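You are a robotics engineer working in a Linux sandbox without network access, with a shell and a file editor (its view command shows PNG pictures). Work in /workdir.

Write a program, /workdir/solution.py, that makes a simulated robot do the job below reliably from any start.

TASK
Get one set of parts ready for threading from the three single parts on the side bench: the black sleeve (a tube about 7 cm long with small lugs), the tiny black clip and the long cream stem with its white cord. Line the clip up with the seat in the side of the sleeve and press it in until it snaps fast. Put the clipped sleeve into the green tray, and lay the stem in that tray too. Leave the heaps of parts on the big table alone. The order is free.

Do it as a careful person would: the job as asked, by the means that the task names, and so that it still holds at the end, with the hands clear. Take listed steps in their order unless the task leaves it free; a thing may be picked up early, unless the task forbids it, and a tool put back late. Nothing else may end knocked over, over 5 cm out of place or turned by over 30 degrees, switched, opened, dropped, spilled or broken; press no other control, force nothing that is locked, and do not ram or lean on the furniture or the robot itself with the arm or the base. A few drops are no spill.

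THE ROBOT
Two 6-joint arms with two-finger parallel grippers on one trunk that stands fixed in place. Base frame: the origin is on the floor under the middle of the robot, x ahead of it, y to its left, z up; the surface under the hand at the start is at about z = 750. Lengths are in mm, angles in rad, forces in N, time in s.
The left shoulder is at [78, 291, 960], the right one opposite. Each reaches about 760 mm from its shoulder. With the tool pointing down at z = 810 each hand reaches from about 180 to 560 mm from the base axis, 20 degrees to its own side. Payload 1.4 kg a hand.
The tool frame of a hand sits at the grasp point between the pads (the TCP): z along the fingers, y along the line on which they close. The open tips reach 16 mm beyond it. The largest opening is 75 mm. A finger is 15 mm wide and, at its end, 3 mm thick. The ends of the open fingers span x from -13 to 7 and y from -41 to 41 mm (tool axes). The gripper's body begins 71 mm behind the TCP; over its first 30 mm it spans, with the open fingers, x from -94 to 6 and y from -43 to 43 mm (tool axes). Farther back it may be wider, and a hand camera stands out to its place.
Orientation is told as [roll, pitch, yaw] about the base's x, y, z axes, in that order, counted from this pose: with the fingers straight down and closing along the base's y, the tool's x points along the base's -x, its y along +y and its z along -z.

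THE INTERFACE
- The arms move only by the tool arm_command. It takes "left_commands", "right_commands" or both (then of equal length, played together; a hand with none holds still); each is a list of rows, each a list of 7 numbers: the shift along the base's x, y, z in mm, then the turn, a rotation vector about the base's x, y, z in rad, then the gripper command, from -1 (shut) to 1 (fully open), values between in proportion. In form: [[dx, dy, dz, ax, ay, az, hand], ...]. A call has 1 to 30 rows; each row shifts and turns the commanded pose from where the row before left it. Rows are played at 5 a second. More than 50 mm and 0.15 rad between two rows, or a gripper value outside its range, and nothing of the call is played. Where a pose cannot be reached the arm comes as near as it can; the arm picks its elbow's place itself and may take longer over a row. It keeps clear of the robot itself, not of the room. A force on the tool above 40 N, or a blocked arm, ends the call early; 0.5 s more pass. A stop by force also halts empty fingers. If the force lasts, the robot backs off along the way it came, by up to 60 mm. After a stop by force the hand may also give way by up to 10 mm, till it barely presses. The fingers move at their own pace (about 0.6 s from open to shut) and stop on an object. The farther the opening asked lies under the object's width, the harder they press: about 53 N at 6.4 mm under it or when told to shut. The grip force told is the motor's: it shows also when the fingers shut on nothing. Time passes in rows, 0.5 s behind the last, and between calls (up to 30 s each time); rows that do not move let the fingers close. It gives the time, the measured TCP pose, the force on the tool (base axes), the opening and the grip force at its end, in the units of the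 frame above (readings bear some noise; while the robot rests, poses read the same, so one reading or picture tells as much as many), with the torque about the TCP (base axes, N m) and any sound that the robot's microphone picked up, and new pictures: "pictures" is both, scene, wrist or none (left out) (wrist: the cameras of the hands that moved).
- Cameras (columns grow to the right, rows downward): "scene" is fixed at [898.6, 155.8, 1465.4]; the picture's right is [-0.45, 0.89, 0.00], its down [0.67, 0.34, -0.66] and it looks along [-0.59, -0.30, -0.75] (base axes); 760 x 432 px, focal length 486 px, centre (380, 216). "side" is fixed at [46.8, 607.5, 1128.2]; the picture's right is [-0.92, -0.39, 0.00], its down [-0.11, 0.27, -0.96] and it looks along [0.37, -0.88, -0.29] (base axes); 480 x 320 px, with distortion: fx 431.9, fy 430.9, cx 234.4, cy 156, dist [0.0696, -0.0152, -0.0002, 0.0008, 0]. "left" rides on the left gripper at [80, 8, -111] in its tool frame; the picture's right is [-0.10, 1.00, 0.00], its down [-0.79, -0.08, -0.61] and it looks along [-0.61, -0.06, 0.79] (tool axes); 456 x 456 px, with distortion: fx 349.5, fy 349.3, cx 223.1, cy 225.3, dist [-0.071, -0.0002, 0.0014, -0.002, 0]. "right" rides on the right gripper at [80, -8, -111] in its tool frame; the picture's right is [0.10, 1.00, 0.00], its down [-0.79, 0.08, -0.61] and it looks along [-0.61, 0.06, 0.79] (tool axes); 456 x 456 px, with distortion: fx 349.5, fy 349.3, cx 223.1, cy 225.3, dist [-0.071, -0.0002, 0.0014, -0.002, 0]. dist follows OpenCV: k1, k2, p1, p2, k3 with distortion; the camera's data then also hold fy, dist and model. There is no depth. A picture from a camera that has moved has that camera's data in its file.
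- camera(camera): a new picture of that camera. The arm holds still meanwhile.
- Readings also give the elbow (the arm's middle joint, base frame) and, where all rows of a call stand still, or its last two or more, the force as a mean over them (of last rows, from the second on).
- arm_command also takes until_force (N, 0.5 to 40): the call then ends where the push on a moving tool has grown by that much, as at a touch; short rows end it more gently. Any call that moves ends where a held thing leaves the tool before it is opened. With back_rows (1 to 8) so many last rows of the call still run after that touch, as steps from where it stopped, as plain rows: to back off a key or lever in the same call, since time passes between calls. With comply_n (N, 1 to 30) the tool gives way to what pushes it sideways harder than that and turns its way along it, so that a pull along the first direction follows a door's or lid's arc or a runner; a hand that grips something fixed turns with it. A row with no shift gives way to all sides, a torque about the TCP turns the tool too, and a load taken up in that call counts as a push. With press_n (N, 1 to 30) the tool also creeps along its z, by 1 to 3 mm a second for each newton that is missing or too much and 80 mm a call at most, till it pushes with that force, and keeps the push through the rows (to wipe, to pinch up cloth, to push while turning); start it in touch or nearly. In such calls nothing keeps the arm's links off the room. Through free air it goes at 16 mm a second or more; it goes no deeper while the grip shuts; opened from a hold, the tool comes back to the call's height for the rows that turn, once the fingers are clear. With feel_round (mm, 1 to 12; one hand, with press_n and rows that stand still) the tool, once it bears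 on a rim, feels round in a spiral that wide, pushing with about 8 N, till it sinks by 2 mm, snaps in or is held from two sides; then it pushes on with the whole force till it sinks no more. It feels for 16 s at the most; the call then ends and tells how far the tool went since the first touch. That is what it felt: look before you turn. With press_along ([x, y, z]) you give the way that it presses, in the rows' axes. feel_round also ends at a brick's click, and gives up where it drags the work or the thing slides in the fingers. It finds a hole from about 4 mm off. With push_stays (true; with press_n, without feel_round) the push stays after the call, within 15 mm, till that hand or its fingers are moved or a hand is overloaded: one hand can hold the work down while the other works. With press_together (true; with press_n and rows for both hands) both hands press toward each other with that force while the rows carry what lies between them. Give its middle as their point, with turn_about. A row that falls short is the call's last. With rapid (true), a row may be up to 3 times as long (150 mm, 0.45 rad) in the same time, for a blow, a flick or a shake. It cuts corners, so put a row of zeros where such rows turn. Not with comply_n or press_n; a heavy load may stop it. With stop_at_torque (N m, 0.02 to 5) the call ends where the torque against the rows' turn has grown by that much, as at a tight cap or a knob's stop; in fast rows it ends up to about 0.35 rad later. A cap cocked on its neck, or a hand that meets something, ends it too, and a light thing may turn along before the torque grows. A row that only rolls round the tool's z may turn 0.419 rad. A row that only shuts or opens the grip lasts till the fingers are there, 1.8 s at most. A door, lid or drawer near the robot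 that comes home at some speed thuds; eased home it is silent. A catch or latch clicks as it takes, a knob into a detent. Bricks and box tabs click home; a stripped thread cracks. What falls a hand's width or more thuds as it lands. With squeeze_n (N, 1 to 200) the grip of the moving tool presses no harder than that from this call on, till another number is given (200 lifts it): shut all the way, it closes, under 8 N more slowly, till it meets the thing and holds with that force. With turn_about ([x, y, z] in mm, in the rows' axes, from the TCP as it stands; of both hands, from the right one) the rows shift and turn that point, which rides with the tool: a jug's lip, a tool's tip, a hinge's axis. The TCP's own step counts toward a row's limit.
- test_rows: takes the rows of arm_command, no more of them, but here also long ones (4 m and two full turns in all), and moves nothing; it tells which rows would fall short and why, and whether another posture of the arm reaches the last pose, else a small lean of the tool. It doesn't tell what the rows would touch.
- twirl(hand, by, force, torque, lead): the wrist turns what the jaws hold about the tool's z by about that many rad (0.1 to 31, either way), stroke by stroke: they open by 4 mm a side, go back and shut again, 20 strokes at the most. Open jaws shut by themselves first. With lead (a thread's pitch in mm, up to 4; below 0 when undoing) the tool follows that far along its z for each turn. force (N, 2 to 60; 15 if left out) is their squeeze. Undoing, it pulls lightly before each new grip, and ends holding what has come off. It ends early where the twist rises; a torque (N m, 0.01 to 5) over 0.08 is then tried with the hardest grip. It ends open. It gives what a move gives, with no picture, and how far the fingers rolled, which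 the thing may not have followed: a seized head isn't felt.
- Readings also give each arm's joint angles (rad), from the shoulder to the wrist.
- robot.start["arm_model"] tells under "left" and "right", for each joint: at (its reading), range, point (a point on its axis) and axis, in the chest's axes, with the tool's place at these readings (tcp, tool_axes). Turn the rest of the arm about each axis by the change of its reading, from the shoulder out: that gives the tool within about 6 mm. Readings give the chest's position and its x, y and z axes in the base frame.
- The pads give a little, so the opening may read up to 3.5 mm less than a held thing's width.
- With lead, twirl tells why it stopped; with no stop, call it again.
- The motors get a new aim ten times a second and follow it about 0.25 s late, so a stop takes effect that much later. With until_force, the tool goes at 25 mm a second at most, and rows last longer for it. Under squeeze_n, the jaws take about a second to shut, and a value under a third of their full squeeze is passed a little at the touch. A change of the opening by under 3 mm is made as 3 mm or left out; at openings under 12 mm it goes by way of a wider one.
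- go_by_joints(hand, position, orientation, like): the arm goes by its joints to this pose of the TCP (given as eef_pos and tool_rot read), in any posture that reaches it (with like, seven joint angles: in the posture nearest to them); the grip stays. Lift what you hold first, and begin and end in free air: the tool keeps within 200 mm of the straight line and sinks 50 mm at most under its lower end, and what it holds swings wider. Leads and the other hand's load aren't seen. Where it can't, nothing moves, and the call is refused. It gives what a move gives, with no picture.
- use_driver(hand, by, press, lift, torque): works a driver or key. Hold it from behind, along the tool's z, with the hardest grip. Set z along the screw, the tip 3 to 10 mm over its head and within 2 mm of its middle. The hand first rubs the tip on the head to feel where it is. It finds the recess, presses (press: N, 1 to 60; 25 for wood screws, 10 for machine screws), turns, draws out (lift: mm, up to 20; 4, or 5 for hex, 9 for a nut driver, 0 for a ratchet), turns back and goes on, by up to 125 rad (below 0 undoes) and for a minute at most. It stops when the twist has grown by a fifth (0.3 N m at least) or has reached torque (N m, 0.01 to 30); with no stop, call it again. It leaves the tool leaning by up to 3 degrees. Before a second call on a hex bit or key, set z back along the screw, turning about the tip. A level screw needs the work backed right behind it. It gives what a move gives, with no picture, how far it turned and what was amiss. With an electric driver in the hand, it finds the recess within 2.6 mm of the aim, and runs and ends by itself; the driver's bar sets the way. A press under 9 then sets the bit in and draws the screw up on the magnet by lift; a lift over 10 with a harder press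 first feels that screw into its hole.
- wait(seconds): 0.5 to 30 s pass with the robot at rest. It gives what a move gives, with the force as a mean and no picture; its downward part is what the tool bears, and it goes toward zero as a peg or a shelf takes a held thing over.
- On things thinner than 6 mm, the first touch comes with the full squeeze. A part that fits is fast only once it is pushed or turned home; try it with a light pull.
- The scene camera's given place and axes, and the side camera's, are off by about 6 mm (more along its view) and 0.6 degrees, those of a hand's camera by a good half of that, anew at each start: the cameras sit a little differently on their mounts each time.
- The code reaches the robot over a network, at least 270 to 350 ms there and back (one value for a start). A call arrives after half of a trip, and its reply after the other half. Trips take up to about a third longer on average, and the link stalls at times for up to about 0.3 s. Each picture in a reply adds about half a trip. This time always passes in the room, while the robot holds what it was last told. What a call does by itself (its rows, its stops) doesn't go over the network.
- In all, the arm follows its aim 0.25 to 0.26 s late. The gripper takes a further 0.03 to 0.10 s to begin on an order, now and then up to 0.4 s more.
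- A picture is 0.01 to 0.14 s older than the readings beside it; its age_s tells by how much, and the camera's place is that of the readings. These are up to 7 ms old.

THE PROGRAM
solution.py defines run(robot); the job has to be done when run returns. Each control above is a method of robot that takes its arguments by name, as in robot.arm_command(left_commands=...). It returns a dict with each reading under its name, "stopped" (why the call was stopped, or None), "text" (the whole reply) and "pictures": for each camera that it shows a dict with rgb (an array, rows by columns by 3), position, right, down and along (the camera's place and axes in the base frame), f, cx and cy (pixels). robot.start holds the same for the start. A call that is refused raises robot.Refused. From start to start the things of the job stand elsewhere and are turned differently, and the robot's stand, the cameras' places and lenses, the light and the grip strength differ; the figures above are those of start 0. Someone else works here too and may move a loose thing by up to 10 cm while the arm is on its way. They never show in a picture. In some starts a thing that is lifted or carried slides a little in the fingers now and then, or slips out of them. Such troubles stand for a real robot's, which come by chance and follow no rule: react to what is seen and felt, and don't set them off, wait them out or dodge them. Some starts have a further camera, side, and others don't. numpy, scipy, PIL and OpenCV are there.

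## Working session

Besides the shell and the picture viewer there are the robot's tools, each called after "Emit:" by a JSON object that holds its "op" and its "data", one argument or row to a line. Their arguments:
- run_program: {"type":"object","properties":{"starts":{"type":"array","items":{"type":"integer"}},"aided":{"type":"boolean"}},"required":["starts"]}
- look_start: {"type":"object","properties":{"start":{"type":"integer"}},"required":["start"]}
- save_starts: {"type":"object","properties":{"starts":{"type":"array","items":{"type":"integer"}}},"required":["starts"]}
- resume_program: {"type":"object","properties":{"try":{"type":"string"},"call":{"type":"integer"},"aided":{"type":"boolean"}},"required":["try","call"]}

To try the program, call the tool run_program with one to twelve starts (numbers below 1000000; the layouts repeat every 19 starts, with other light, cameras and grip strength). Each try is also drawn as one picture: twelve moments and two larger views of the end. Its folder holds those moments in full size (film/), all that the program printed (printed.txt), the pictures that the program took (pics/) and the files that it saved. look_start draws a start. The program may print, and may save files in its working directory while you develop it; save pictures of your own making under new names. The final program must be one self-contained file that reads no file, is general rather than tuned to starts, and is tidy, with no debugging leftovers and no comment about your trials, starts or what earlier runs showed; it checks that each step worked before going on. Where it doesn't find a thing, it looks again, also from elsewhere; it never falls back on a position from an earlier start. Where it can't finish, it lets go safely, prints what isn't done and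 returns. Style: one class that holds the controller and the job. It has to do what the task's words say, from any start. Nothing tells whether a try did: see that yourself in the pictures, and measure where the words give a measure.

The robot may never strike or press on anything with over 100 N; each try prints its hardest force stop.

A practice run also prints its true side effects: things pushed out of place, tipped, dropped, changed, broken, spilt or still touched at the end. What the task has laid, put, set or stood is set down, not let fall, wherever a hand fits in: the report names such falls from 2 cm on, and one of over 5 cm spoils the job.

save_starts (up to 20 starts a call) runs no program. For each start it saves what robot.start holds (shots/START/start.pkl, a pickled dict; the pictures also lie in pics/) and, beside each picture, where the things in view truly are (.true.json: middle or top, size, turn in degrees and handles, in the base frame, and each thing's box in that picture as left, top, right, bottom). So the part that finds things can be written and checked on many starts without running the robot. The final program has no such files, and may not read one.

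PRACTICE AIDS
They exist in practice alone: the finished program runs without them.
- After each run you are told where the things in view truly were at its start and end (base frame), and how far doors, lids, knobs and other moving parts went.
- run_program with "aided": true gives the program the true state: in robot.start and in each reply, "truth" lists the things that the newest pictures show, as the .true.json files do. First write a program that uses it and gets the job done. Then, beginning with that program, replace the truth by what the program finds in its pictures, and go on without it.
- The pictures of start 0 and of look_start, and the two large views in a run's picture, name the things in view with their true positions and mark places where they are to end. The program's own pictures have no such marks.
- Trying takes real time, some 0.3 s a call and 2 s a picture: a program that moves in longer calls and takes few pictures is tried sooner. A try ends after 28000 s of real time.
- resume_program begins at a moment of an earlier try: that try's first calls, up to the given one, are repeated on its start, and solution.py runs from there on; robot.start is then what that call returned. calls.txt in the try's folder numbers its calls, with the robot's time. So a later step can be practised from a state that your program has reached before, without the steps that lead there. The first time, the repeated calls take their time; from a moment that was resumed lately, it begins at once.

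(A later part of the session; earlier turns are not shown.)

```bash
cd /workdir && cat src/geo.py src/see.py
```

```text
"""Snap the clip into the sleeve, then lay the sleeve and the stem in the green tray.

Lengths are in mm, angles in rad. The pose of a thing is [x, y, z, roll, pitch, yaw] in the base
frame; its shape is a list of convex parts, each given by its corner points.
"""
import itertools
import re
from types import SimpleNamespace

import cv2
import numpy as np
from scipy.ndimage import map_coordinates
from scipy.optimize import least_squares
from scipy.spatial.transform import Rotation

TABLE = 750.0
UP = np.array([0.0, 0.0, 1.0])
FINGERS_DOWN = np.diag([-1.0, 1.0, -1.0])
HANDS = ("left", "right")
JOINTS = [0, 1, 3, 4, 5, 6]                      # the readings that belong to real joints
STIFFNESS = np.array([80e3, 80e3, 80e3, 10e3, 10e3, 10e3])    # N mm / rad
FULL_GAP = 75.0
CRUISE = 835.0                                   # fingertip height that clears the tray
PARK_HEIGHT = 940.0
TIP = np.array([1.4, 0.0, 16.0])                 # middle of the fingers' ends, tool frame


# ---------------------------------------------------------------- geometry

def turn(vector):
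    return Rotation.from_rotvec(vector).as_matrix()


def turn_between(start, end):
    return Rotation.from_matrix(end @ start.T).as_rotvec()


def heading(yaw):
    return np.array([np.cos(yaw), np.sin(yaw), 0.0])


def wrap(angle, period=2 * np.pi):
    return (angle + period / 2) % period - period / 2


def attitude(yaw, lean=(0, 0, 0)):
    """Tool axes: fingers down, turned by yaw, then leaned by a rotation vector."""
    return turn(lean) @ turn(yaw * UP) @ FINGERS_DOWN


def yaw_and_lean(axes):
    """The inverse of attitude."""
    axis = np.cross(UP, -axes[:, 2])
    lean = axis / np.sinc(np.arccos(np.clip(-axes[2, 2], -1, 1)) / np.pi)
    level = turn(-lean) @ axes
    return np.arctan2(-level[1, 0], -level[0, 0]), lean


def led(pose, lead):
    """A (position, axes) pair moved on by a shift and a turn."""
    return pose[0] + lead[:3], turn(lead[3:]) @ pose[1]


def axes_of(pose):
    return Rotation.from_euler("xyz", pose[3:]).as_matrix()


def placed(parts, pose):
    axes = axes_of(pose)
    return [part @ axes.T + pose[:3] for part in parts]


def local(points, pose):
    return (points - pose[:3]) @ axes_of(pose)


def box(xs, ys, zs):
    return np.array(list(itertools.product(xs, ys, zs)), float)


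def tube(*rings):
    """A body round the x axis, from its (x, radius) rings."""
    a = np.linspace(0, 2 * np.pi, 36, endpoint=False)
    return np.vstack([np.c_[np.full(len(a), x), r * np.cos(a), r * np.sin(a)] for x, r in rings])


def rounded_plate(half_x, half_y, radius, z):
    a = np.linspace(0, np.pi / 2, 5)
    corner = np.c_[half_x - radius + radius * np.cos(a), half_y - radius + radius * np.sin(a)]
    ring = np.vstack([corner * signs for signs in itertools.product((1, -1), repeat=2)])
    return np.c_[ring, np.full(len(ring), z)]


def fingertips(gap):
    """The last 20 mm of both fingers, tool frame."""
    return [np.vstack([box((6.6, -3.85), (s * gap / 2, s * (gap / 2 + 2.8)), (16,)),
                       box((6.6, -24.9), (s * gap / 2, s * (gap / 2 + 6.3)), (-4,))]) for s in (-1, 1)]


def finger_roots(gap):
    """The rest of both fingers and the gripper's body, tool frame."""
    roots = [np.vstack([box((6.6, -25), (s * gap / 2, s * (gap / 2 + 6.3)), (-4,)),
                        box((6.6, -80), (s * gap / 2, s * (gap / 2 + 34)), (-60,))]) for s in (-1, 1)]
    return roots + [box((10, -94), (-75, 75), (-56, -75))]


def box_distance(points, pose, half):
    """How far points lie outside a level rectangle, seen from above; inside counts negative."""
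    beyond = abs(local(points, pose)[..., :2]) - half
    return np.linalg.norm(np.maximum(beyond, 0), axis=-1) + np.minimum(beyond.max(-1), 0)


# ---------------------------------------------------------------- the things

SLEEVE = ([tube((-34, 8.4), (-6.65, 8.4)), tube((-6.65, 7.5), (15.2, 7.5)), tube((15.2, 7.5), (34, 7.7))]
          + [tube((x - 0.8, 8.8), (x + 0.8, 8.8)) for x in (10.6, 15.2)]
          + [box((x - 0.8, x + 0.8), (-11.1, 11.1), (-2.2, 2.2)) for x in (-8.4, 10.6, 15.2)]
          + [box((-4, 8.1), (-4.2, 4.2), (0, 8.1))])
SLEEVE_RADIUS = 8.4
SEAT = np.array([2.0, 0.0, 6.8])                 # where the loose clip's foot rests on the sleeve
CLIP = [box((-6, 6), (-4, 4), (-2.5, 2.5))]
CLIP_HEIGHT = 5.0
CLIP_FOOT = 2.0                                  # how far the held clip stands out of the fingers
FAIR_FIT = {"sleeve": 0.45, "clip": 0.3}          # least share of an outline that has to be seen
TRAY_HALF = np.array([170.0, 100.0])
TRAY_HEIGHT = 45.0
TRAY = [np.vstack([rounded_plate(174.7, 104.7, 19, z) for z in (42, TRAY_HEIGHT)]),
        np.vstack([rounded_plate(170, 100, 16, 42), rounded_plate(166.5, 96.5, 14.5, 0)])]
STEM_LENGTH = 225.0                              # from the head's end to the end of the white tip


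def on_wall(tray, grip):
    """The hand's pose for a grip (x, y, yaw) on the wall of a tray."""
    return np.r_[(tray[:3] + axes_of(tray) @ (*grip[:2], 0))[:2], TABLE + 24], attitude(tray[5] + grip[2])


# ---------------------------------------------------------------- pictures

def make_view(picture):
    """A picture with its camera model and the colour measures that tell the things apart."""
    u, _, vt = np.linalg.svd(np.array([picture["right"], picture["down"], picture["along"]], float).T)
    matrix = np.array([[picture["f"], 0, picture["cx"]],
                       [0, picture.get("fy", picture["f"]), picture["cy"]], [0, 0, 1]], float)
    rgb = cv2.GaussianBlur(np.asarray(picture["rgb"], np.float32), (0, 0), 0.6)
    r, g, b = np.log(cv2.GaussianBlur(rgb, (0, 0), 0.8) + 8).transpose(2, 0, 1)
    return SimpleNamespace(
        eye=np.array(picture["position"], float), axes=u @ vt, matrix=matrix,
        lens=np.array(picture.get("dist", [0] * 5), float), size=np.array(rgb.shape[1::-1]), hidden=[],
        rgb=rgb, warm=rgb @ np.float32([1, 0.2, -0.35]), orange=rgb @ np.float32([1, 0, -0.8]),
        yellow=2 * g - r - b, green=(g - r > 0.06) & (g - b > 0.1),
        wood=(r - g > 0.12) & (g - b > 0.08))


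def project(view, points):
    q = (np.atleast_2d(points) - view.eye) @ view.axes
    x, y = (q[:, :2] / np.maximum(q[:, 2:], 5)).T.clip(-1.5, 1.5)
    k1, k2, p1, p2, k3 = view.lens
    r = x * x + y * y
    bent = np.c_[x * k + 2 * p1 * x * y + p2 * (r + 2 * x * x), y * k + p1 * (r + 2 * y * y) + 2 * p2 * x * y]
    return bent * np.diag(view.matrix)[:2] + view.matrix[:2, 2]


def on_plane(view, pixels, z):
    flat = cv2.undistortPoints(np.array(pixels, float).reshape(-1, 1, 2), view.matrix, view.lens)[:, 0]
    rays = np.c_[flat, np.ones(len(flat))] @ view.axes.T
    return view.eye + rays * ((z - view.eye[2]) / np.minimum(rays[:, 2:], -1e-3))


def silhouette(view, parts):
    mask = np.zeros(view.size[::-1], np.uint8)
    for part in parts:
        cv2.fillConvexPoly(mask, cv2.convexHull(project(view, part).round().astype(np.int32)), 1)
    return mask


def disc(diameter):
    return cv2.getStructuringElement(cv2.MORPH_ELLIPSE, (int(diameter) | 1,) * 2)


def grown(mask, pixels):
    return cv2.dilate(mask.astype(np.uint8), disc(2 * pixels + 1)) > 0


def pixels_per_mm(view):
    return view.matrix[0, 0] / max(view.eye[2] - TABLE, 100)


def patches(view, mask, z, whole=False):
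    """The mask's connected patches that have wood round them, measured on a level plane."""
    count, labels, stats, _ = cv2.connectedComponentsWithStats(mask.astype(np.uint8))
    for k in range(1, count):
        left, top, width, height, area = stats[k]
        if area < 5 or (whole and min(left, top, *(view.size - (left + width, top + height))) < 2):
            continue
        window = np.s_[max(top - 8, 0):top + height + 8, max(left - 8, 0):left + width + 8]
        own = labels[window] == k
        ring = grown(own, 6) & ~grown(own, 3)
        if view.wood[window][ring].mean() < 0.55:
            continue
        rows, columns = np.nonzero(labels == k)
        points = on_plane(view, np.c_[columns, rows], z)
        spread, directions = np.linalg.eigh(np.cov(points[:, :2].T))
        yield SimpleNamespace(
            points=points, middle=points.mean(0), yaw=np.arctan2(directions[1, 1], directions[0, 1]),
            length=np.sqrt(12 * spread[1]), width=np.sqrt(12 * max(spread[0], 0)), pixels=(rows, columns))


def find_black_parts(view):
    """Poses at which the picture may show the sleeve and the clip, the likeliest first."""
    shade = view.orange / np.maximum(
        cv2.morphologyEx(view.orange, cv2.MORPH_CLOSE, disc(34 * pixels_per_mm(view))), 10)
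    mask = (shade < 0.58) & ~grown(silhouette(view, view.hidden) | view.green, 2)
    found = {"sleeve": [], "clip": []}
    for patch in patches(view, mask, TABLE + 5, whole=True):
        for name, length, width, z in (("sleeve", 72, 20, SLEEVE_RADIUS), ("clip", 12, 8.5, CLIP_HEIGHT / 2)):
            misfit = (np.hypot(np.log(patch.length / length), 0.7 * np.log((patch.width + 1) / (width + 1)))
                      + 0.5 * shade[patch.pixels].min())
            if misfit < (0.45 if name == "sleeve" else 0.8):
                middle = on_plane(view, project(view, patch.middle), TABLE + z)[0]
                found[name].append((misfit, np.r_[middle, 0, 0, patch.yaw]))
    return {name: [pose for _, pose in sorted(hits, key=lambda hit: hit[0])] for name, hits in found.items()}


def find_stems(view):
    """The two ends of each straight cream-coloured stretch in the picture, the longest first."""
    scale = pixels_per_mm(view)
    yellow = cv2.GaussianBlur(view.yellow, (0, 0), max(0.5, scale))
    excess = cv2.morphologyEx(yellow, cv2.MORPH_TOPHAT, disc(22 * scale))
    mask = (excess > 0.07) & ~grown(silhouette(view, view.hidden) | view.green, 3)
    stems = []
    for patch in patches(view, mask, TABLE + 4):
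        if 40 < patch.length < 260 and patch.width < min(18, patch.length / 4):
            along = (patch.points - patch.middle) @ heading(patch.yaw)
            stems.append(patch.middle + np.outer([along.min(), along.max()], heading(patch.yaw)))
    return sorted(stems, key=lambda ends: -np.linalg.norm(ends[1] - ends[0]))


def find_trays(view):
    """The pose of the tray in a list, if the picture shows at least one end of it."""
    mask = cv2.morphologyEx(view.green.astype(np.uint8), cv2.MORPH_OPEN, disc(5))
    count, labels, stats, _ = cv2.connectedComponentsWithStats(mask)
    shown = silhouette(view, view.hidden) == 0
    fits = []
    for k in 1 + np.argsort(-stats[1:, cv2.CC_STAT_AREA])[:2]:
        rows, columns = np.nonzero(labels == k)
        points = on_plane(view, np.c_[columns, rows], TABLE + 0.8 * TRAY_HEIGHT)[::7, :2]
        for yaw in np.arange(0, np.pi, np.pi / 24):
            axes = turn(yaw * UP)[:2, :2]
            low, high = (points @ axes).min(0) + TRAY_HALF, (points @ axes).max(0) - TRAY_HALF
            for middle in itertools.product(*zip(low, high)):
                guess = np.r_[axes @ middle, TABLE + 2, 0, 0, yaw]
                covered = (silhouette(view, placed(TRAY, guess)) > 0) & shown
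                fits.append((np.count_nonzero(covered & (labels == k))
                             / np.count_nonzero(covered | (labels == k)), guess))
    overlap, guess = max(fits, key=lambda fit: fit[0], default=(0, None))
    if overlap < 0.75:
        return []
    pose, score = fit_tray(view, guess, 25)
    return [pose] if score > 0.3 else []


def fit_tray(view, guess, reach):
    image = 200 - 160 * cv2.GaussianBlur(view.green.astype(np.float32), (0, 0), 1.0)
    return fit_outline(view, image, lambda pose: placed(TRAY, pose), guess, (30, 30, 3, 0, 0, 0.1),
                       reach, step=4)


def grain(view):
    """The fine pattern of the wood, and where the picture shows it well."""
    level = np.log(view.rgb.sum(2) + 20)
    pattern = level - cv2.GaussianBlur(level, (0, 0), 5)
    usable = ~grown(~view.wood | (silhouette(view, view.hidden) > 0), 12)
    return (128 + 1200 * pattern).clip(0, 255).astype(np.uint8), usable


def fit_tilt(first, second):
    """The turn that sets two views right, from how the table's grain moves between them, or None."""
    (pattern, usable), (other, other_usable) = grain(first), grain(second)
    rows, columns = np.indices(pattern.shape)
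    ground = on_plane(first, np.c_[columns.ravel(), rows.ravel()], TABLE)
    lookup = project(second, ground).astype(np.float32).reshape(*pattern.shape, 2)
    usable &= cv2.remap(other_usable.astype(np.uint8), lookup, None, cv2.INTER_NEAREST) > 0
    usable &= np.linalg.norm(ground - first.eye, axis=1).reshape(pattern.shape) < 2 * (first.eye[2] - TABLE)
    other = cv2.remap(other, lookup, None, cv2.INTER_LINEAR)
    marks = cv2.goodFeaturesToTrack(pattern, 400, 0.002, 9, blockSize=9,
                                    mask=cv2.erode(usable.astype(np.uint8), disc(21), borderValue=0))
    if marks is None:
        return None
    there = cv2.calcOpticalFlowPyrLK(pattern, other, marks, None, winSize=(25, 25), maxLevel=2)[0]
    back = cv2.calcOpticalFlowPyrLK(other, pattern, there, None, winSize=(25, 25), maxLevel=2)[0]
    sure = np.linalg.norm(back - marks, axis=2)[:, 0] < 0.5
    if sure.sum() < 25:
        return None
    rays = on_plane(first, marks[sure], TABLE) - first.eye
    pixels = project(second, on_plane(first, there[sure], TABLE))
    spread = np.array([0.08, 0.08, 8, 0.01, 0.01, 0.01, 0.07, 0.07, 0.07])

    def misfit(values):
        x = values * spread
        normal = turn((x[0], x[1], 0)) @ UP
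        points = rays * ((TABLE + x[2] - first.eye[2]) / (rays @ normal))[:, None]
        moved = (points - turn(x[6:]) @ (second.eye - first.eye)) @ turn(x[3:6]) + second.eye
        return np.r_[(project(second, moved) - pixels).ravel(), 0.3 * values]

    fit = least_squares(misfit, np.zeros(9), loss="soft_l1", f_scale=1)
    fit = least_squares(misfit, fit.x, loss="cauchy", f_scale=0.3)
    if (np.hypot(*fit.fun[:-9].reshape(-1, 2).T) < 0.7).sum() < 25:
        return None
    return -(fit.x * spread)[[0, 1, 8]]


def outside(polygon, pixels):
    """How far each pixel lies outside a convex polygon."""
    edges = np.roll(polygon, -1, 0) - polygon
    normals = np.c_[edges[:, 1], -edges[:, 0]] / np.maximum(np.hypot(*edges.T), 1e-9)[:, None]
    return (pixels @ normals.T - (normals * polygon).sum(1)).max(1)


def outline(view, parts, step):
    """Visible samples of the parts' common outline: two corner numbers, a blend and the normal."""
    pixels = [project(view, part) for part in parts]
    hulls = [cv2.convexHull(p.astype(np.float32), returnPoints=False)[:, 0] for p in pixels]
    polygons = [p[hull] for p, hull in zip(pixels, hulls)]
    covers = [cv2.convexHull(project(view, part).astype(np.float32))[:, 0] for part in view.hidden]
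    samples, first = [], 0
    for polygon, hull, part in zip(polygons, hulls, parts):
        edges = np.roll(polygon, -1, 0) - polygon
        lengths = np.hypot(*edges.T)
        marks = np.r_[0, np.cumsum(lengths)]
        arc = np.arange(step / 2, marks[-1], step)
        i = np.searchsorted(marks, arc) - 1
        blend = (arc - marks[i]) / lengths[i]
        at = polygon[i] + edges[i] * blend[:, None]
        normals = np.c_[edges[i, 1], -edges[i, 0]] / lengths[i, None]
        seen = ((at > 4) & (at < view.size - 5)).all(1)
        for other in polygons:
            if other is not polygon:
                seen &= (outside(other, at) > 0) & (outside(other, at + 2 * normals) > 0.5)
        for cover in covers:
            seen &= (outside(cover, at) > 2.5) & (outside(cover, at + 3 * normals) > 2.5)
        samples.append(np.c_[first + hull[i], first + np.roll(hull, -1)[i], blend, normals][seen])
        first += len(part)
    samples = np.vstack(samples)
    return samples[:, 0].astype(int), samples[:, 1].astype(int), samples[:, 2:3], samples[:, 3:]


def nearest_edges(image, at, normals, reach):
    """Distance along each normal to the best dark-to-bright edge, and that edge's strength."""
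    steps = np.arange(-reach - 1, reach + 1.01, 0.5)
    profile = 0
    for side in (-0.7, 0, 0.7):
        p = (at + side * normals[:, ::-1] * (-1, 1))[:, None] + steps[:, None] * normals[:, None]
        profile = profile + map_coordinates(image, [p[..., 1], p[..., 0]], order=1, mode="nearest") / 3
    slope, steps = profile[:, 2:] - profile[:, :-2], steps[1:-1]
    merit = slope / np.sqrt(np.maximum(profile[:, 1:-1], 0) + 40) * np.exp(-0.3 * (steps / reach) ** 2)
    i = np.argmax(merit[:, 1:-1], 1) + 1
    before, peak, after = (slope[np.arange(len(at)), i + k] for k in (-1, 0, 1))
    between = 0.5 * (before - after) / np.minimum(before - 2 * peak + after, -1e-6)
    return steps[i] + 0.5 * between.clip(-1, 1), peak


def fit_outline(view, image, shape, guess, spread, reach, step=1.5, keep=None):
    """Fit the parameters of shape to a dark figure's edges; gives them and the share that fits.

    spread is how far each parameter may be off the guess, reach how many pixels the outline may be.
    """
    guess, spread = np.array(guess, float), np.array(spread, float)
    free, x = np.nonzero(spread)[0], guess.copy()
    for radius in [r for r in (40, 25, 16, 12, 8, 5, 3, 2, 2) if r <= reach]:
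        a, b, blend, normals = outline(view, shape(x), step)

        def pixels(values):
            corners = np.vstack(shape(values))
            return project(view, corners[a] * (1 - blend) + corners[b] * blend)

        if len(a) and keep:
            kept = keep(pixels(x))
            a, b, blend, normals = a[kept], b[kept], blend[kept], normals[kept]
        if len(a) < 8:
            return guess, 0.0
        at = pixels(x)
        gaps, strength = nearest_edges(image, at, normals, radius)
        trust = ((strength - 2) / 8).clip(0, 1)
        slopes = np.array([((pixels(x + 1e-3 * np.diag(spread)[j]) - at) * normals).sum(1) * 1e3 for j in free]).T
        move = np.zeros(len(free))
        for softness in (radius, radius / 2, radius / 3, max(radius / 5, 0.5), max(radius / 5, 0.5)):
            weight = 1.5 * trust / (1 + ((gaps - slopes @ move) / softness) ** 2) ** 2
            move = np.linalg.solve(slopes.T @ (slopes * weight[:, None]) + np.eye(len(free)),
                                   slopes.T @ (weight * gaps) - (x - guess)[free] / spread[free])
        x[free] += move * spread[free]
    return x, float(np.mean((abs(gaps - slopes @ move) < 1) * trust))


def fit_part(view, name, guess, reach):
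    """Fit the sleeve or the clip as it lies; the clip is too small to tell its own height."""
    shape, depth, roll = (SLEEVE, 3, 0.05) if name == "sleeve" else (CLIP, 0, 0)
    pose, score = fit_outline(view, view.warm, lambda pose: placed(shape, pose), guess,
                              (10, 10, depth, roll, 0, 0.2), reach)
    return pose, score / FAIR_FIT[name]


def dark_stretch(view, origin, direction, reach):
    """Where along a line the wood is hidden by something: from and to, counted from origin."""
    steps = np.arange(-reach, reach, 0.1)
    pixels = project(view, origin + np.outer(steps, direction))
    profile = map_coordinates(view.orange, pixels.T[::-1], order=1, mode="nearest")
    slope = profile[8:] - profile[:-8]
    return steps[4 + slope.argmin()], steps[4 + slope.argmax()]


def near_tips(pixels):
    return pixels[:, 1] < pixels[:, 1].min() + 38
```

```bash
cd /workdir && cat src/ctl.py
```

```text
# ---------------------------------------------------------------- the robot and its job

class Setback(Exception):
    """A step did not work out; the job lets go, looks again and tries anew."""


class Job:
    """Drives the two arms, one at a time, through the job.

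    Places are those of the point between the fingertips; axes are the tool's true axes.
    """

    def __init__(self, robot):
        self.robot = robot
        self.state = robot.start
        self.sounds = []
        self.arms = []
        for name in HANDS:
            self.arm = self.describe_arm(name, robot.start["arm_model"][name])
            self.arm.aim = self.read_pose()
            self.arms.append(self.arm)
        self.mistakes = []
        self.tray = None
        self.tray_home = None
        self.clip_fast = False

    # ------------------------------------------------------------ readings and kinematics

    def describe_arm(self, name, model):
        chest = np.array(self.state["chest position"], float)
        chest_axes = np.array(self.state["chest axes"], float)
        hinges = np.array(model["axis"], float)[JOINTS] @ chest_axes
        u, _, vt = np.linalg.svd((np.array(model["tool_axes"], float) @ chest_axes).T)
        return SimpleNamespace(
            name=name, zero=np.array(model["at"])[JOINTS], limits=np.array(model["range"])[JOINTS],
            pivots=np.array(model["point"])[JOINTS] @ chest_axes + chest,
            hinges=hinges / np.linalg.norm(hinges, axis=1)[:, None],
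            tcp=np.array(model["tcp"]) @ chest_axes + chest, tool=u @ vt,
            grip=1.0, lead=np.zeros(6), rising=np.zeros(6),
            tilt=np.zeros(3), fingers=np.zeros(3), measured=False)

    def reading(self, name):
        return np.array(self.state[f"{self.arm.name}_{name}"], float)

    def read_pose(self):
        return self.reading("eef_pos"), axes_of(np.r_[0, 0, 0, self.reading("tool_rot")]) @ FINGERS_DOWN

    def bearing(self, point):
        x, y, _ = point - self.arm.pivots[0]
        return np.arctan2(y, x)

    def tilt_at(self, point):
        """The turn from the tool's axes as read to its true axes; it goes round with the shoulder."""
        return turn(turn(self.bearing(point) * UP) @ self.arm.tilt)

    def pose(self):
        tcp, axes = self.read_pose()
        axes = self.tilt_at(tcp) @ axes
        return tcp + axes @ (TIP + self.arm.fingers), axes

    def as_read(self, tip, axes):
        tcp = tip - axes @ (TIP + self.arm.fingers)
        return tcp, self.tilt_at(tcp).T @ axes

    def kinematics(self, angles):
        """The TCP, the tool's axes and the Jacobian at these joint angles."""
        arm, rotation, shift, joints = self.arm, np.eye(3), np.zeros(3), []
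        for pivot, hinge, own in zip(arm.pivots, arm.hinges, turn(arm.hinges * (angles - arm.zero)[:, None])):
            joints.append((rotation @ pivot + shift, rotation @ hinge))
            shift = shift + rotation @ (pivot - own @ pivot)
            rotation = rotation @ own
        tcp = rotation @ arm.tcp + shift
        pivots, hinges = np.transpose(joints, (1, 0, 2))
        return tcp, rotation @ arm.tool, np.c_[np.cross(hinges, tcp - pivots), hinges].T

    def reaches(self, tip, axes, spare=10):
        """Whether the arm can take this pose, with some reach and joint travel to spare."""
        arm = self.arm
        tcp, axes = self.as_read(tip + spare * heading(self.bearing(tip)), axes)
        swing, roll = self.bearing(tcp), wrap(yaw_and_lean(axes)[0] - self.bearing(tcp))
        angles = np.r_[swing * arm.hinges[0, 2], 0.6, 1.5, 1.0, np.pi / 2, roll * arm.hinges[5, 2]]
        for _ in range(25):
            at, now, jacobian = self.kinematics(angles)
            step = np.linalg.lstsq(jacobian, np.r_[tcp - at, turn_between(now, axes)], rcond=1e-7)[0]
            if abs(step).max() < 1e-3:
                return bool((angles > arm.limits[:, 0] + 0.05).all() and (angles < arm.limits[:, 1] - 0.05).all())
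            angles += step * min(1, 0.4 / abs(step).max())
        return False

    # ------------------------------------------------------------ motion

    def play(self, path, **options):
        """Lead the commanded pose through the (TCP, axes) of path, one row for each."""
        arm, rows = self.arm, []
        for tcp, axes in path:
            shift, spin = np.round(tcp - arm.aim[0], 1), np.round(turn_between(arm.aim[1], axes), 3)
            arm.aim = arm.aim[0] + shift, turn(spin) @ arm.aim[1]
            rows.append(np.r_[shift, spin, arm.grip].tolist())
        for first in range(0, len(rows), 30):
            self.state = self.robot.arm_command(**{f"{arm.name}_commands": rows[first:first + 30]}, **options)
            self.sounds += re.findall(r"heard: (.*)", self.state["text"])
            if self.state["stopped"] or "out of reach" in self.state["text"]:
                arm.aim = self.read_pose()
                raise Setback(f"the {arm.name} arm stopped: {self.state['stopped'] or 'out of reach'}")

    def lead(self):
        """How far the command is ahead of the tool: a shift and a turn."""
        (tcp, axes), aim = self.read_pose(), self.arm.aim
        return np.r_[aim[0] - tcp, turn_between(axes, aim[1])]

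    def aim_for(self, tip, axes, lead):
        return led(self.as_read(tip, axes), lead)

    def line(self, start, end, step):
        """Even rows from one commanded pose to another, turning the way that the wrist can."""
        ends = []
        for tcp, axes in (start, end):
            yaw, lean = yaw_and_lean(axes)
            ends.append(np.r_[tcp, self.bearing(tcp) + wrap(yaw - self.bearing(tcp)), lean])
        change = ends[1] - ends[0]
        count = int(max(np.linalg.norm(change[:3]) / step, (abs(change[3]) + np.linalg.norm(change[4:])) / 0.12)) + 1
        return [(p[:3], attitude(p[3], p[4:])) for p in np.linspace(*ends, count + 1)[1:]]

    def move(self, tip, axes=None, step=25, free=True, tolerance=None):
        """Go straight to a pose; with a tolerance, correct till the fingertips are that near."""
        axes = self.pose()[1] if axes is None else axes
        for _ in range(4):
            self.play(self.line(self.arm.aim, self.aim_for(tip, axes, self.arm.lead), step))
            if free:
                self.arm.lead = self.lead()
            if tolerance is None or np.linalg.norm(self.pose()[0] - tip) < tolerance:
                break

    def travel(self, tip, axes, height=CRUISE, tolerance=6):
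        """Go to a pose by way of a safe height."""
        here = self.pose()[0]
        height = max(height, min(here[2], tip[2]))
        if here[2] < height - 8:
            self.move(np.r_[here[:2], height])
        if tip[2] < height - 8:
            self.move(np.r_[tip[:2], height], axes, step=35)
        self.move(tip, axes, step=35, tolerance=tolerance)

    def hold(self, lead):
        """Bring the command to this lead over the tool, which friction keeps where it is."""
        self.play(self.line(self.arm.aim, led(self.read_pose(), lead), 12))

    def rise(self, height):
        """Lift straight off: all joints are first brought to the verge of moving."""
        tcp, axes = led(self.read_pose(), self.arm.rising)
        self.play(self.line(self.arm.aim, (tcp, axes), 25) + self.line((tcp, axes), (tcp + height * UP, axes), 8))
        self.arm.lead = self.arm.rising = self.lead()

    def stroke(self, shift, axes):
        """Rise and come straight down again, to end shifted by this much and turned to these axes.

        Small moves stick in the joints; strokes that all run alike end where they are aimed.
        """
        end = self.arm.aim[0] + shift
        askew = turn_between(self.pose()[1], axes)
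        turned = turn(askew * (abs(askew) > (0.015, 0.015, 0.03))) @ self.arm.aim[1]
        self.rise(15)
        aside = (end + 25 * UP + 8 * heading(self.bearing(end) + np.pi / 2), turned)
        self.play(self.line(self.arm.aim, aside, 25) + [aside]
                  + [(end + height * UP, turned) for height in (25, 25, 19, 14, 10, 7, 4.5, 2.5, 1, 0)])

    def touch_down(self, floor):
        """Lower the hand till it, or what it holds, meets a floor at about this fingertip height."""
        tip, axes = self.pose()
        for depth in range(6, 30, 6):
            self.move(np.r_[tip[:2], floor - depth], axes, step=4, free=False)
            if self.pose()[0][2] > floor - depth + 4:
                return self.hold(self.arm.lead)
        raise Setback("the hand felt no floor")

    def set_gap(self, gap):
        grip = round(2 * gap / FULL_GAP - 1, 3)
        if grip != self.arm.grip:
            self.arm.grip = grip
            self.play([self.arm.aim] * 4)

    def park(self):
        """Put the arm beside the work, where it hides nothing."""
        tip = np.r_[self.arm.pivots[0][:2], PARK_HEIGHT] + (150, 0, 0)
        if np.linalg.norm(self.pose()[0] - tip) > 40:
            self.travel(tip, attitude(0), tolerance=None)

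    # ------------------------------------------------------------ looking

    def look(self):
        """A picture from the hand's camera, placed truly and with the fingers marked as hiding."""
        view = make_view(self.robot.camera(camera=self.arm.name)["pictures"][self.arm.name])
        tcp = self.reading("eef_pos")
        tilt, (tip, axes), gap = self.tilt_at(tcp), self.pose(), float(self.reading("finger_gap"))
        view.eye, view.axes = tcp + tilt @ (view.eye - tcp), tilt @ view.axes
        view.hidden = [(part - TIP) @ axes.T + tip for part in fingertips(gap) + finger_roots(gap)]
        return view

    def overview(self):
        return make_view(self.robot.camera(camera="scene")["pictures"]["scene"])

    def measure_hand(self):
        """Over bare wood, with open fingers: find the hand's true tilt and its fingertips in the picture."""
        tip, axes = self.pose()
        views = [self.look()]
        for shift in (axes[:, 1] * 40, axes[:, 0] * -40):
            self.move(tip + shift, axes)
            views.append(self.look())
        tilts = [tilt for pair in itertools.combinations(views, 2) if (tilt := fit_tilt(*pair)) is not None]
        view, (here, now), shape = views[-1], self.pose(), fingertips(self.reading("finger_gap"))
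        view.hidden = []
        offset, score = fit_outline(view, view.warm, lambda x: [(part - TIP + x) @ now.T + here for part in shape],
                                    np.zeros(3), (3, 3, 3), 16, keep=near_tips)
        if tilts:
            self.arm.tilt = self.arm.tilt + turn(-self.bearing(tip) * UP) @ np.mean(tilts, 0)
        if score > 0.6:
            self.arm.fingers = self.arm.fingers + offset
        self.arm.measured = bool(tilts) and score > 0.6
        self.log("hand", np.degrees(tilts), np.degrees(self.arm.tilt), offset, score)
        self.move(tip, axes)
```

```bash
cd /workdir && cat src/job.py src/dev.py src/x5.py
```

```text
    def log(self, *a, **k):
        pass

    def outlooks(self):
        """Pictures of the bench: first the scene camera's, then the hands' from above."""
        for self.arm in self.arms:
            self.park()
        yield self.overview()
        for self.arm in self.arms:
            inward = -np.sign(self.arm.pivots[0][1])
            for swing, distance in ((1.0, 330), (0.5, 400), (0.0, 330)):
                tip = np.r_[self.arm.pivots[0][:2], PARK_HEIGHT] + distance * heading(inward * swing)
                self.travel(tip, attitude(inward * swing), tolerance=None)
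                self.set_gap(FULL_GAP)
                yield self.look()
            self.park()

    def search(self, name, find):
        """The first pose that find gives within reach, but for places that proved wrong before."""
        for view in self.outlooks():
            for pose in find(view):
                distance = min(np.linalg.norm((pose[:3] - arm.pivots[0])[:2]) for arm in self.arms)
                doubted = not view.hidden and any(np.linalg.norm(pose[:2] - place) < 15
                                                  for thing, place in self.mistakes if thing == name)
                if distance < 750 and pose[0] > 190 and not doubted:
                    self.log("search", name, pose[:3], np.degrees(pose[5]))
                    return pose
        raise Setback(f"the {name} is nowhere to be seen")

    def search_part(self, name):
        return self.search(name, lambda view: find_black_parts(view)[name])

    def search_tray(self):
        self.tray = self.search("tray", find_trays)

    def recognise(self, view, name, expected):
        """The pose of the sleeve or the clip in a hand's picture, or None."""
        guesses = sorted(find_black_parts(view)[name], key=lambda pose: np.linalg.norm(pose[:2] - expected[:2]))
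        turns, reach = ((0, np.pi), 16) if name == "sleeve" else (np.arange(4) * np.pi / 4, 5)
        for guess in guesses[:3] + [expected]:
            pose, score = max((fit_part(view, name, guess + (0, 0, 0, 0, 0, angle), reach) for angle in turns),
                              key=lambda fit: fit[1])
            self.log("recognise", name, pose=pose, score=score, view=view)
            if score > 1 and np.linalg.norm(pose[:2] - expected[:2]) < 150:
                return pose
        return None

    def track(self, view, name, pose):
        """Fit a thing anew that was seen close by a moment ago."""
        for reach in (8, 16):
            fitted, score = fit_part(view, name, pose, reach)
            self.log("track", name, pose=fitted, score=score, view=view)
            if score > 1:
                return fitted
        raise Setback(f"the {name} has gone from its place")

    # ------------------------------------------------------------ choosing poses

    def clears_tray(self, tip, axes, gap):
        """Whether the hand in this pose stays off the tray's walls."""
        for part in fingertips(gap) + finger_roots(gap):
            corners = (part - TIP) @ axes.T + tip
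            points = np.linspace(corners[:, None], corners[None], 7).reshape(-1, 3)
            distance = box_distance(points[points[:, 2] < TABLE + TRAY_HEIGHT + 10], self.tray, TRAY_HALF)
            if not ((distance > 8).all() or (distance < -10).all()):
                return False
        return True

    def strain(self, tip, axes):
        """A cost for how far the arm has to stretch and twist to take a pose."""
        twist = abs(wrap(yaw_and_lean(axes)[0] - self.bearing(tip)))
        return np.linalg.norm((tip - self.arm.pivots[0])[:2]) + 30 * twist

    def grip_for(self, pose, gap):
        """The cost and the axes of the arm's best upright pose along a thing."""
        options = [(self.strain(pose[:3], axes) + 100 * (not self.reaches(pose[:3], axes, 40))
                    + 300 * (not self.clears_tray(pose[:3], axes, gap)), axes)
                   for axes in (attitude(pose[5]), attitude(pose[5] + np.pi)) if self.reaches(pose[:3], axes)]
        return min(options, key=lambda option: option[0], default=(np.inf, None))

    def choose_arm(self, plan):
        """Take the arm whose plan costs least, park the other, and give that plan without its cost."""
        plans = [plan() for self.arm in self.arms]
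        best = int(np.argmin([cost for cost, _ in plans]))
        if np.isinf(plans[best][0]):
            raise Setback("neither arm can reach")
        self.arm = self.arms[1 - best]
        self.park()
        self.arm = self.arms[best]
        return plans[best][1]

    def along(self, pose):
        """Upright axes along a thing, turned as little as possible from the present ones."""
        yaw = yaw_and_lean(self.pose()[1])[0]
        return attitude(yaw + wrap(pose[5] - yaw, np.pi))

    def hover(self, place, axes):
        """With open fingers, get a picture of a place from above."""
        above = np.r_[place[:2], CRUISE] - 15 * axes[:, 0]
        for _ in range(12):
            if not self.reaches(above, axes, 20):
                above -= 10 * heading(self.bearing(above))
        self.travel(above, axes)
        self.set_gap(FULL_GAP)
        return self.look()

    def locate(self, name, guess):
        """Go and look where the sleeve or the clip is thought to lie; gives its pose as the hand sees it."""
        axes = self.grip_for(guess, 20)[1]
        if axes is None or name == "clip":
            axes = attitude(self.bearing(guess[:3]))
        view = self.hover(guess, axes)
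        if not self.arm.measured:
            self.measure_hand()
            view = self.look()
        pose = self.recognise(view, name, guess)
        if pose is None:
            self.mistakes.append((name, guess[:2]))
            raise Setback(f"the {name} is not where it seemed to be")
        return pose

    def come_over(self, name, pose, height, travel_height=CRUISE):
        """Bring the fingertips over the sleeve or the clip and along it; gives its pose from there."""
        for _ in range(3):
            axes = self.grip_for(pose, 20)[1]
            if axes is None:
                raise Setback(f"the {name} is out of reach")
            self.travel(pose[:3] + height * UP - 8 * axes[:, 0], axes, travel_height)
            expected, pose = pose, self.recognise(self.look(), name, pose)
            if pose is None:
                break
            if np.linalg.norm(pose[:2] - expected[:2]) < 20 and abs(wrap(pose[5] - expected[5], np.pi)) < 0.3:
                return pose
        raise Setback(f"the {name} has gone from its place")

    # ------------------------------------------------------------ clip and sleeve

    def pick_clip(self, clip):
        """Grip the clip a little above its foot; gives the foot's place in the tool's axes."""
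        clip = self.come_over("clip", clip, 32)
        self.set_gap(20)
        self.move(clip[:3] + 9 * UP, self.along(clip), step=6)
        view = self.look()
        clip = self.track(view, "clip", clip)
        upright = self.along(clip)
        self.stroke(clip[:3] + 5 * UP - self.pose()[0], upright)
        self.arm.lead = self.lead()
        self.touch_down(TABLE)
        table = self.pose()[0][2]
        self.log("table", table)
        clip[:3] = on_plane(view, project(view, clip[:3]), table + CLIP_HEIGHT / 2)[0]
        shift = (CLIP_FOOT + 0.5) * UP
        for _ in range(10):
            self.stroke(shift, upright)
            clip = self.track(self.look(), "clip", clip)
            tip, axes = self.pose()
            error = tip - np.r_[clip[:2], table + CLIP_FOOT]
            self.log("pick", error @ axes * (1, 1, -1), np.degrees(turn_between(axes, self.along(clip))))
            if (abs(error @ axes) < (1.8, 2.5, 0.6)).all():
                break
            shift = -0.7 * error
        else:
            raise Setback("the fingers would not settle at the clip")
        self.hold(0.7 * self.lead() + 0.3 * self.arm.rising)
        self.set_gap(0)
        foot = max(self.pose()[0][2] - table, 0)
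        self.rise(25)
        return self.clip_in_hand(foot)

    def clip_in_hand(self, foot):
        """Measure the held clip in the slit between the fingers, with wood behind it."""
        view, (tip, axes), gap = self.look(), self.pose(), self.reading("finger_gap")
        far, near = dark_stretch(view, tip + (foot - CLIP_HEIGHT) * axes[:, 2], axes[:, 0], 14)
        self.log("in hand", far, near, foot, gap)
        if not (5 < gap < 8.5 and 7 < near - far < 16):
            raise Setback("the clip is not rightly in the fingers")
        return np.array([far + 6, 0, foot])

    def line_up(self, sleeve, foot, tolerance):
        """Set the clip's foot, at this place in the tool's axes, onto the seat; gives the sleeve's pose."""
        def error_now():
            tip, axes = self.pose()
            return tip + axes @ foot - sleeve[:3] - axes_of(sleeve) @ SEAT

        shift, height, touching = 9 * UP - error_now(), 5.5, False
        for count in range(16):
            self.stroke(shift, self.along(sleeve))
            view, (tip, axes) = self.look(), self.pose()
            view.hidden.append((CLIP[0] + foot - (0, 0, CLIP_HEIGHT / 2)) @ axes.T + tip)
            sleeve = self.track(view, "sleeve", sleeve)
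            error = raw = error_now()
            if touching:
                ray = tip - view.eye
                error = error - ray * (error[2] - 0.4) / ray[2]
            aligned = (abs(error @ axes)[:2] < tolerance).all()
            self.log("seat", touching, error @ turn(sleeve[5] * UP), raw[2], np.degrees(turn_between(axes, self.along(sleeve))), self.reading("force")[2], np.sign(axes[:,0]@heading(sleeve[5])))
            if touching and aligned:
                return sleeve
            if touching:
                shift = -0.6 * error * (1, 1, 0)
                continue
            self.arm.lead = self.lead()
            shift = (height * UP - error) * (0.7 if count else 1)
            if aligned and abs(error[2] - height) < 2.5:
                shift[2], touching = -1.5 - error[2], True
        raise Setback("the hand would not line up with the seat")

    def press(self):
        """Press straight down, harder and harder, till a snap is heard; then ease off."""
        start, tip, heard = self.arm.aim, self.pose()[0], len(self.sounds)
        for force in range(6, 28, 3):
            jacobian = self.kinematics(self.reading("joint angles")[JOINTS])[2]
            lead = jacobian @ (jacobian.T @ np.r_[-force * UP, 0, 0, 0] / STIFFNESS)
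            self.play(self.line(self.arm.aim, led(start, lead), 4))
            way = self.pose()[0] - tip
            self.log("push", force, way, self.reading("force"))
            if len(self.sounds) > heard or np.linalg.norm(way[:2]) > 3 or way[2] < -7:
                break
        self.play(self.line(self.arm.aim, start, 6))
        self.rise(25)

    def snap_clip(self):
        self.search_tray()
        sleeve, clip = self.search_part("sleeve"), self.search_part("clip")
        self.choose_arm(lambda: (max(self.grip_for(sleeve, 20)[0], self.grip_for(clip, 20)[0]), None))
        sleeve, clip = self.locate("sleeve", sleeve), self.locate("clip", clip)
        foot = self.pick_clip(clip)
        sleeve = self.line_up(self.come_over("sleeve", sleeve, 32, TABLE + 35), foot, (1.0, 1.0))
        self.hold((self.arm.lead + self.arm.rising) / 2)
        self.set_gap(25)
        self.rise(12)
        self.set_gap(0)
        self.log("after", "open")
        self.line_up(sleeve, np.array([0, 0, CLIP_HEIGHT]), (1.5, 0.9))
        self.press()
        self.look()
        self.log("after", "press")

    # ------------------------------------------------------------ tray

    def tray_grip(self, goal):
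        """The cost of the arm's best grip on the tray's wall for carrying it to goal, and that grip."""
        walls = [(x, side * (TRAY_HALF[1] - 1.5), 0) for x in np.arange(-90, 91, 15) for side in (-1, 1)]
        walls += [(side * (TRAY_HALF[0] - 1.5), y, np.pi / 2) for y in (-30, 0, 30) for side in (-1, 1)]
        options = []
        for (x, y, yaw), flip in itertools.product(walls, (0, np.pi)):
            poses = [on_wall(tray, (x, y, yaw + flip)) for tray in (self.tray, goal)]
            cost = max(self.strain(*pose) for pose in poses) + 1.5 * min(abs(x), abs(y) + 100)
            options.append((cost, poses, (x, y, yaw + flip)))
        for cost, poses, grip in sorted(options, key=lambda option: option[0]):
            if all(self.reaches(tip + height * UP, axes) for tip, axes in poses for height in (0, 50)):
                return cost, grip
        return np.inf, None

    def carry_tray(self, goal):
        """Lift the tray by its wall and set it down at goal."""
        grip = self.choose_arm(lambda: self.tray_grip(goal))
        tip, axes = on_wall(self.tray, grip)
        seen, score = fit_tray(self.hover(tip, axes), self.tray, 40)
        self.log("tray", grip, seen - self.tray, score)
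        if score < 0.3 or np.linalg.norm(seen[:2] - self.tray[:2]) > 45:
            raise Setback("the tray is not where it seemed to be")
        tip, axes = on_wall(seen, grip)
        self.set_gap(45)
        self.move(tip + 35 * UP, axes, step=12, tolerance=4)
        self.move(tip, axes, step=10, tolerance=4)
        self.set_gap(0)
        self.log("tray gap", self.reading("finger_gap"))
        if not 1.8 < self.reading("finger_gap") < 9:
            raise Setback("the fingers missed the tray's wall")
        self.move(tip + 22 * UP, axes, step=6, tolerance=5)
        end, turned = on_wall(seen + goal - self.tray, grip)
        self.move(end + 22 * UP, turned, step=10, tolerance=5)
        self.move(end + 8 * UP, turned, step=5)
        self.touch_down(end[2] - 2)
        self.tray = goal
        self.set_gap(45)
        self.travel(np.r_[end[:2], CRUISE], turned, tolerance=None)
import pickle, traceback
np.set_printoptions(linewidth=200, suppress=True, precision=1)
class Spy:
    def __init__(s, robot):
        s.r=robot; s.start=robot.start; s.Refused=robot.Refused; s.log=[]; s.n=0; s.truth={}; s.note(robot.start); s.job=None
    def note(s,o):
        for t in o.get('truth',[]): s.truth[t['name'].split()[-1]]=t
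    def __getattr__(s,k):
        f=getattr(s.r,k)
        def g(**kw):
            o=f(**kw); s.n+=1; s.note(o)
            s.log.append((k,kw,{a:b for a,b in o.items() if a not in('arm_model','pictures')}))
            for l in o['text'].split('\n'):
                if k!='camera' and l and not l.startswith(('left_','right_','chest','clock','left joints','right joints')): print(f'  [{s.n}]',l[:200])
            return o
        return g
def tr(spy,*names):
    return ' '.join(f"{n}:{np.array(t['centre']).astype(int)} y{t.get('yaw',0):.0f} t{t.get('tilt',0)}" for n in names for t in [spy.truth.get(n)] if t)
def drawfit(view,parts,s=3):
    a,b,bl,n=outline(view,parts,2.5); C=np.vstack(parts); P=project(view,C[a]*(1-bl)+C[b]*bl)
    c=project(view,C).mean(0); w=int(max(45,abs(project(view,C)-c).max()+15)); x0,y0=int(max(c[0]-w,0)),int(max(c[1]-w,0))
    im=(255*(view.rgb/255)**0.6).astype(np.uint8)[y0:y0+2*w,x0:x0+2*w,::-1]
    if not im.size: return np.zeros((10,10,3),np.uint8)
    s=400/(2*w); im=cv2.resize(im,None,fx=s,fy=s,interpolation=cv2.INTER_CUBIC)
    for p in P: cv2.circle(im,tuple(((p-(x0,y0)+0.5)*s-0.5).round().astype(int).tolist()),1,(0,255,0),-1)
    return im
class Dev(Job):
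    def log(s,tag,*a,pose=None,score=None,view=None):
        spy=s.robot; out=[f'[{spy.n}]',s.arm.name[0],tag]+[np.array2string(np.array(x),precision=2 if tag in('hand',) else 1).replace('\n','') if isinstance(x,(np.ndarray,list)) else (f'{x:.2f}' if isinstance(x,float) else str(x)) for x in a]
        if pose is not None:
            out+=[str(pose[:3]),str(np.degrees(pose[3:])),f'{score:.2f}']
            if view is not None: cv2.imwrite(f'fit_{spy.n:03d}_{tag}.jpg',drawfit(view,placed(SLEEVE if a[0]=='sleeve' else CLIP,pose)))
        if tag in('seat','shut','in hand','press','after'): out.append(rel(spy))
        if tag=='track' and score>1.2: 
            open('more.txt','a').write(' '.join(out)+'\n'); return
        print(*out)
def dump(spy): pickle.dump(spy.log,open('log.pkl','wb'))
def rel(spy):
    c,s=spy.truth.get('clip'),spy.truth.get('sleeve')
    if not c or not s: return ''
    d=(np.array(c['centre'])-s['centre'])@turn(np.radians(s['yaw'])*UP)
    return f"| true {d} dy{(c['yaw']-s['yaw']+90)%360-90:.0f} t{c['tilt']},{s['tilt']} S{s['centre'][0]:.0f},{s['centre'][1]:.0f}"
def run(robot):
    spy=Spy(robot); j=Dev(spy)
    try:
        j.search_tray(); home=j.tray.copy()
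        d=np.array([0,-100,0,0,0,0]) if abs(np.sin(home[5]))>0.7 else np.array([0,125,0,0,0,0])
        j.carry_tray(home+d); j.search_tray(); print(tr(spy,'tray','stem'))
        s=spy.truth['stem']; c=np.array(s['centre']); y=np.radians(s['yaw']); y=j.bearing(c)+wrap(y-j.bearing(c),np.pi)
        for j.arm in j.arms:
            if np.linalg.norm((c-j.arm.pivots[0])[:2])<580 and (j.arm.name=='left')==(d[1]>0):
                for k in (-50,40): j.hover(c+k*heading(y),attitude(y))
                j.park()
        j.carry_tray(home); j.search_tray(); print(tr(spy,'tray','stem'))
        j.snap_clip()
    except Exception: traceback.print_exc()
    dump(spy)
```

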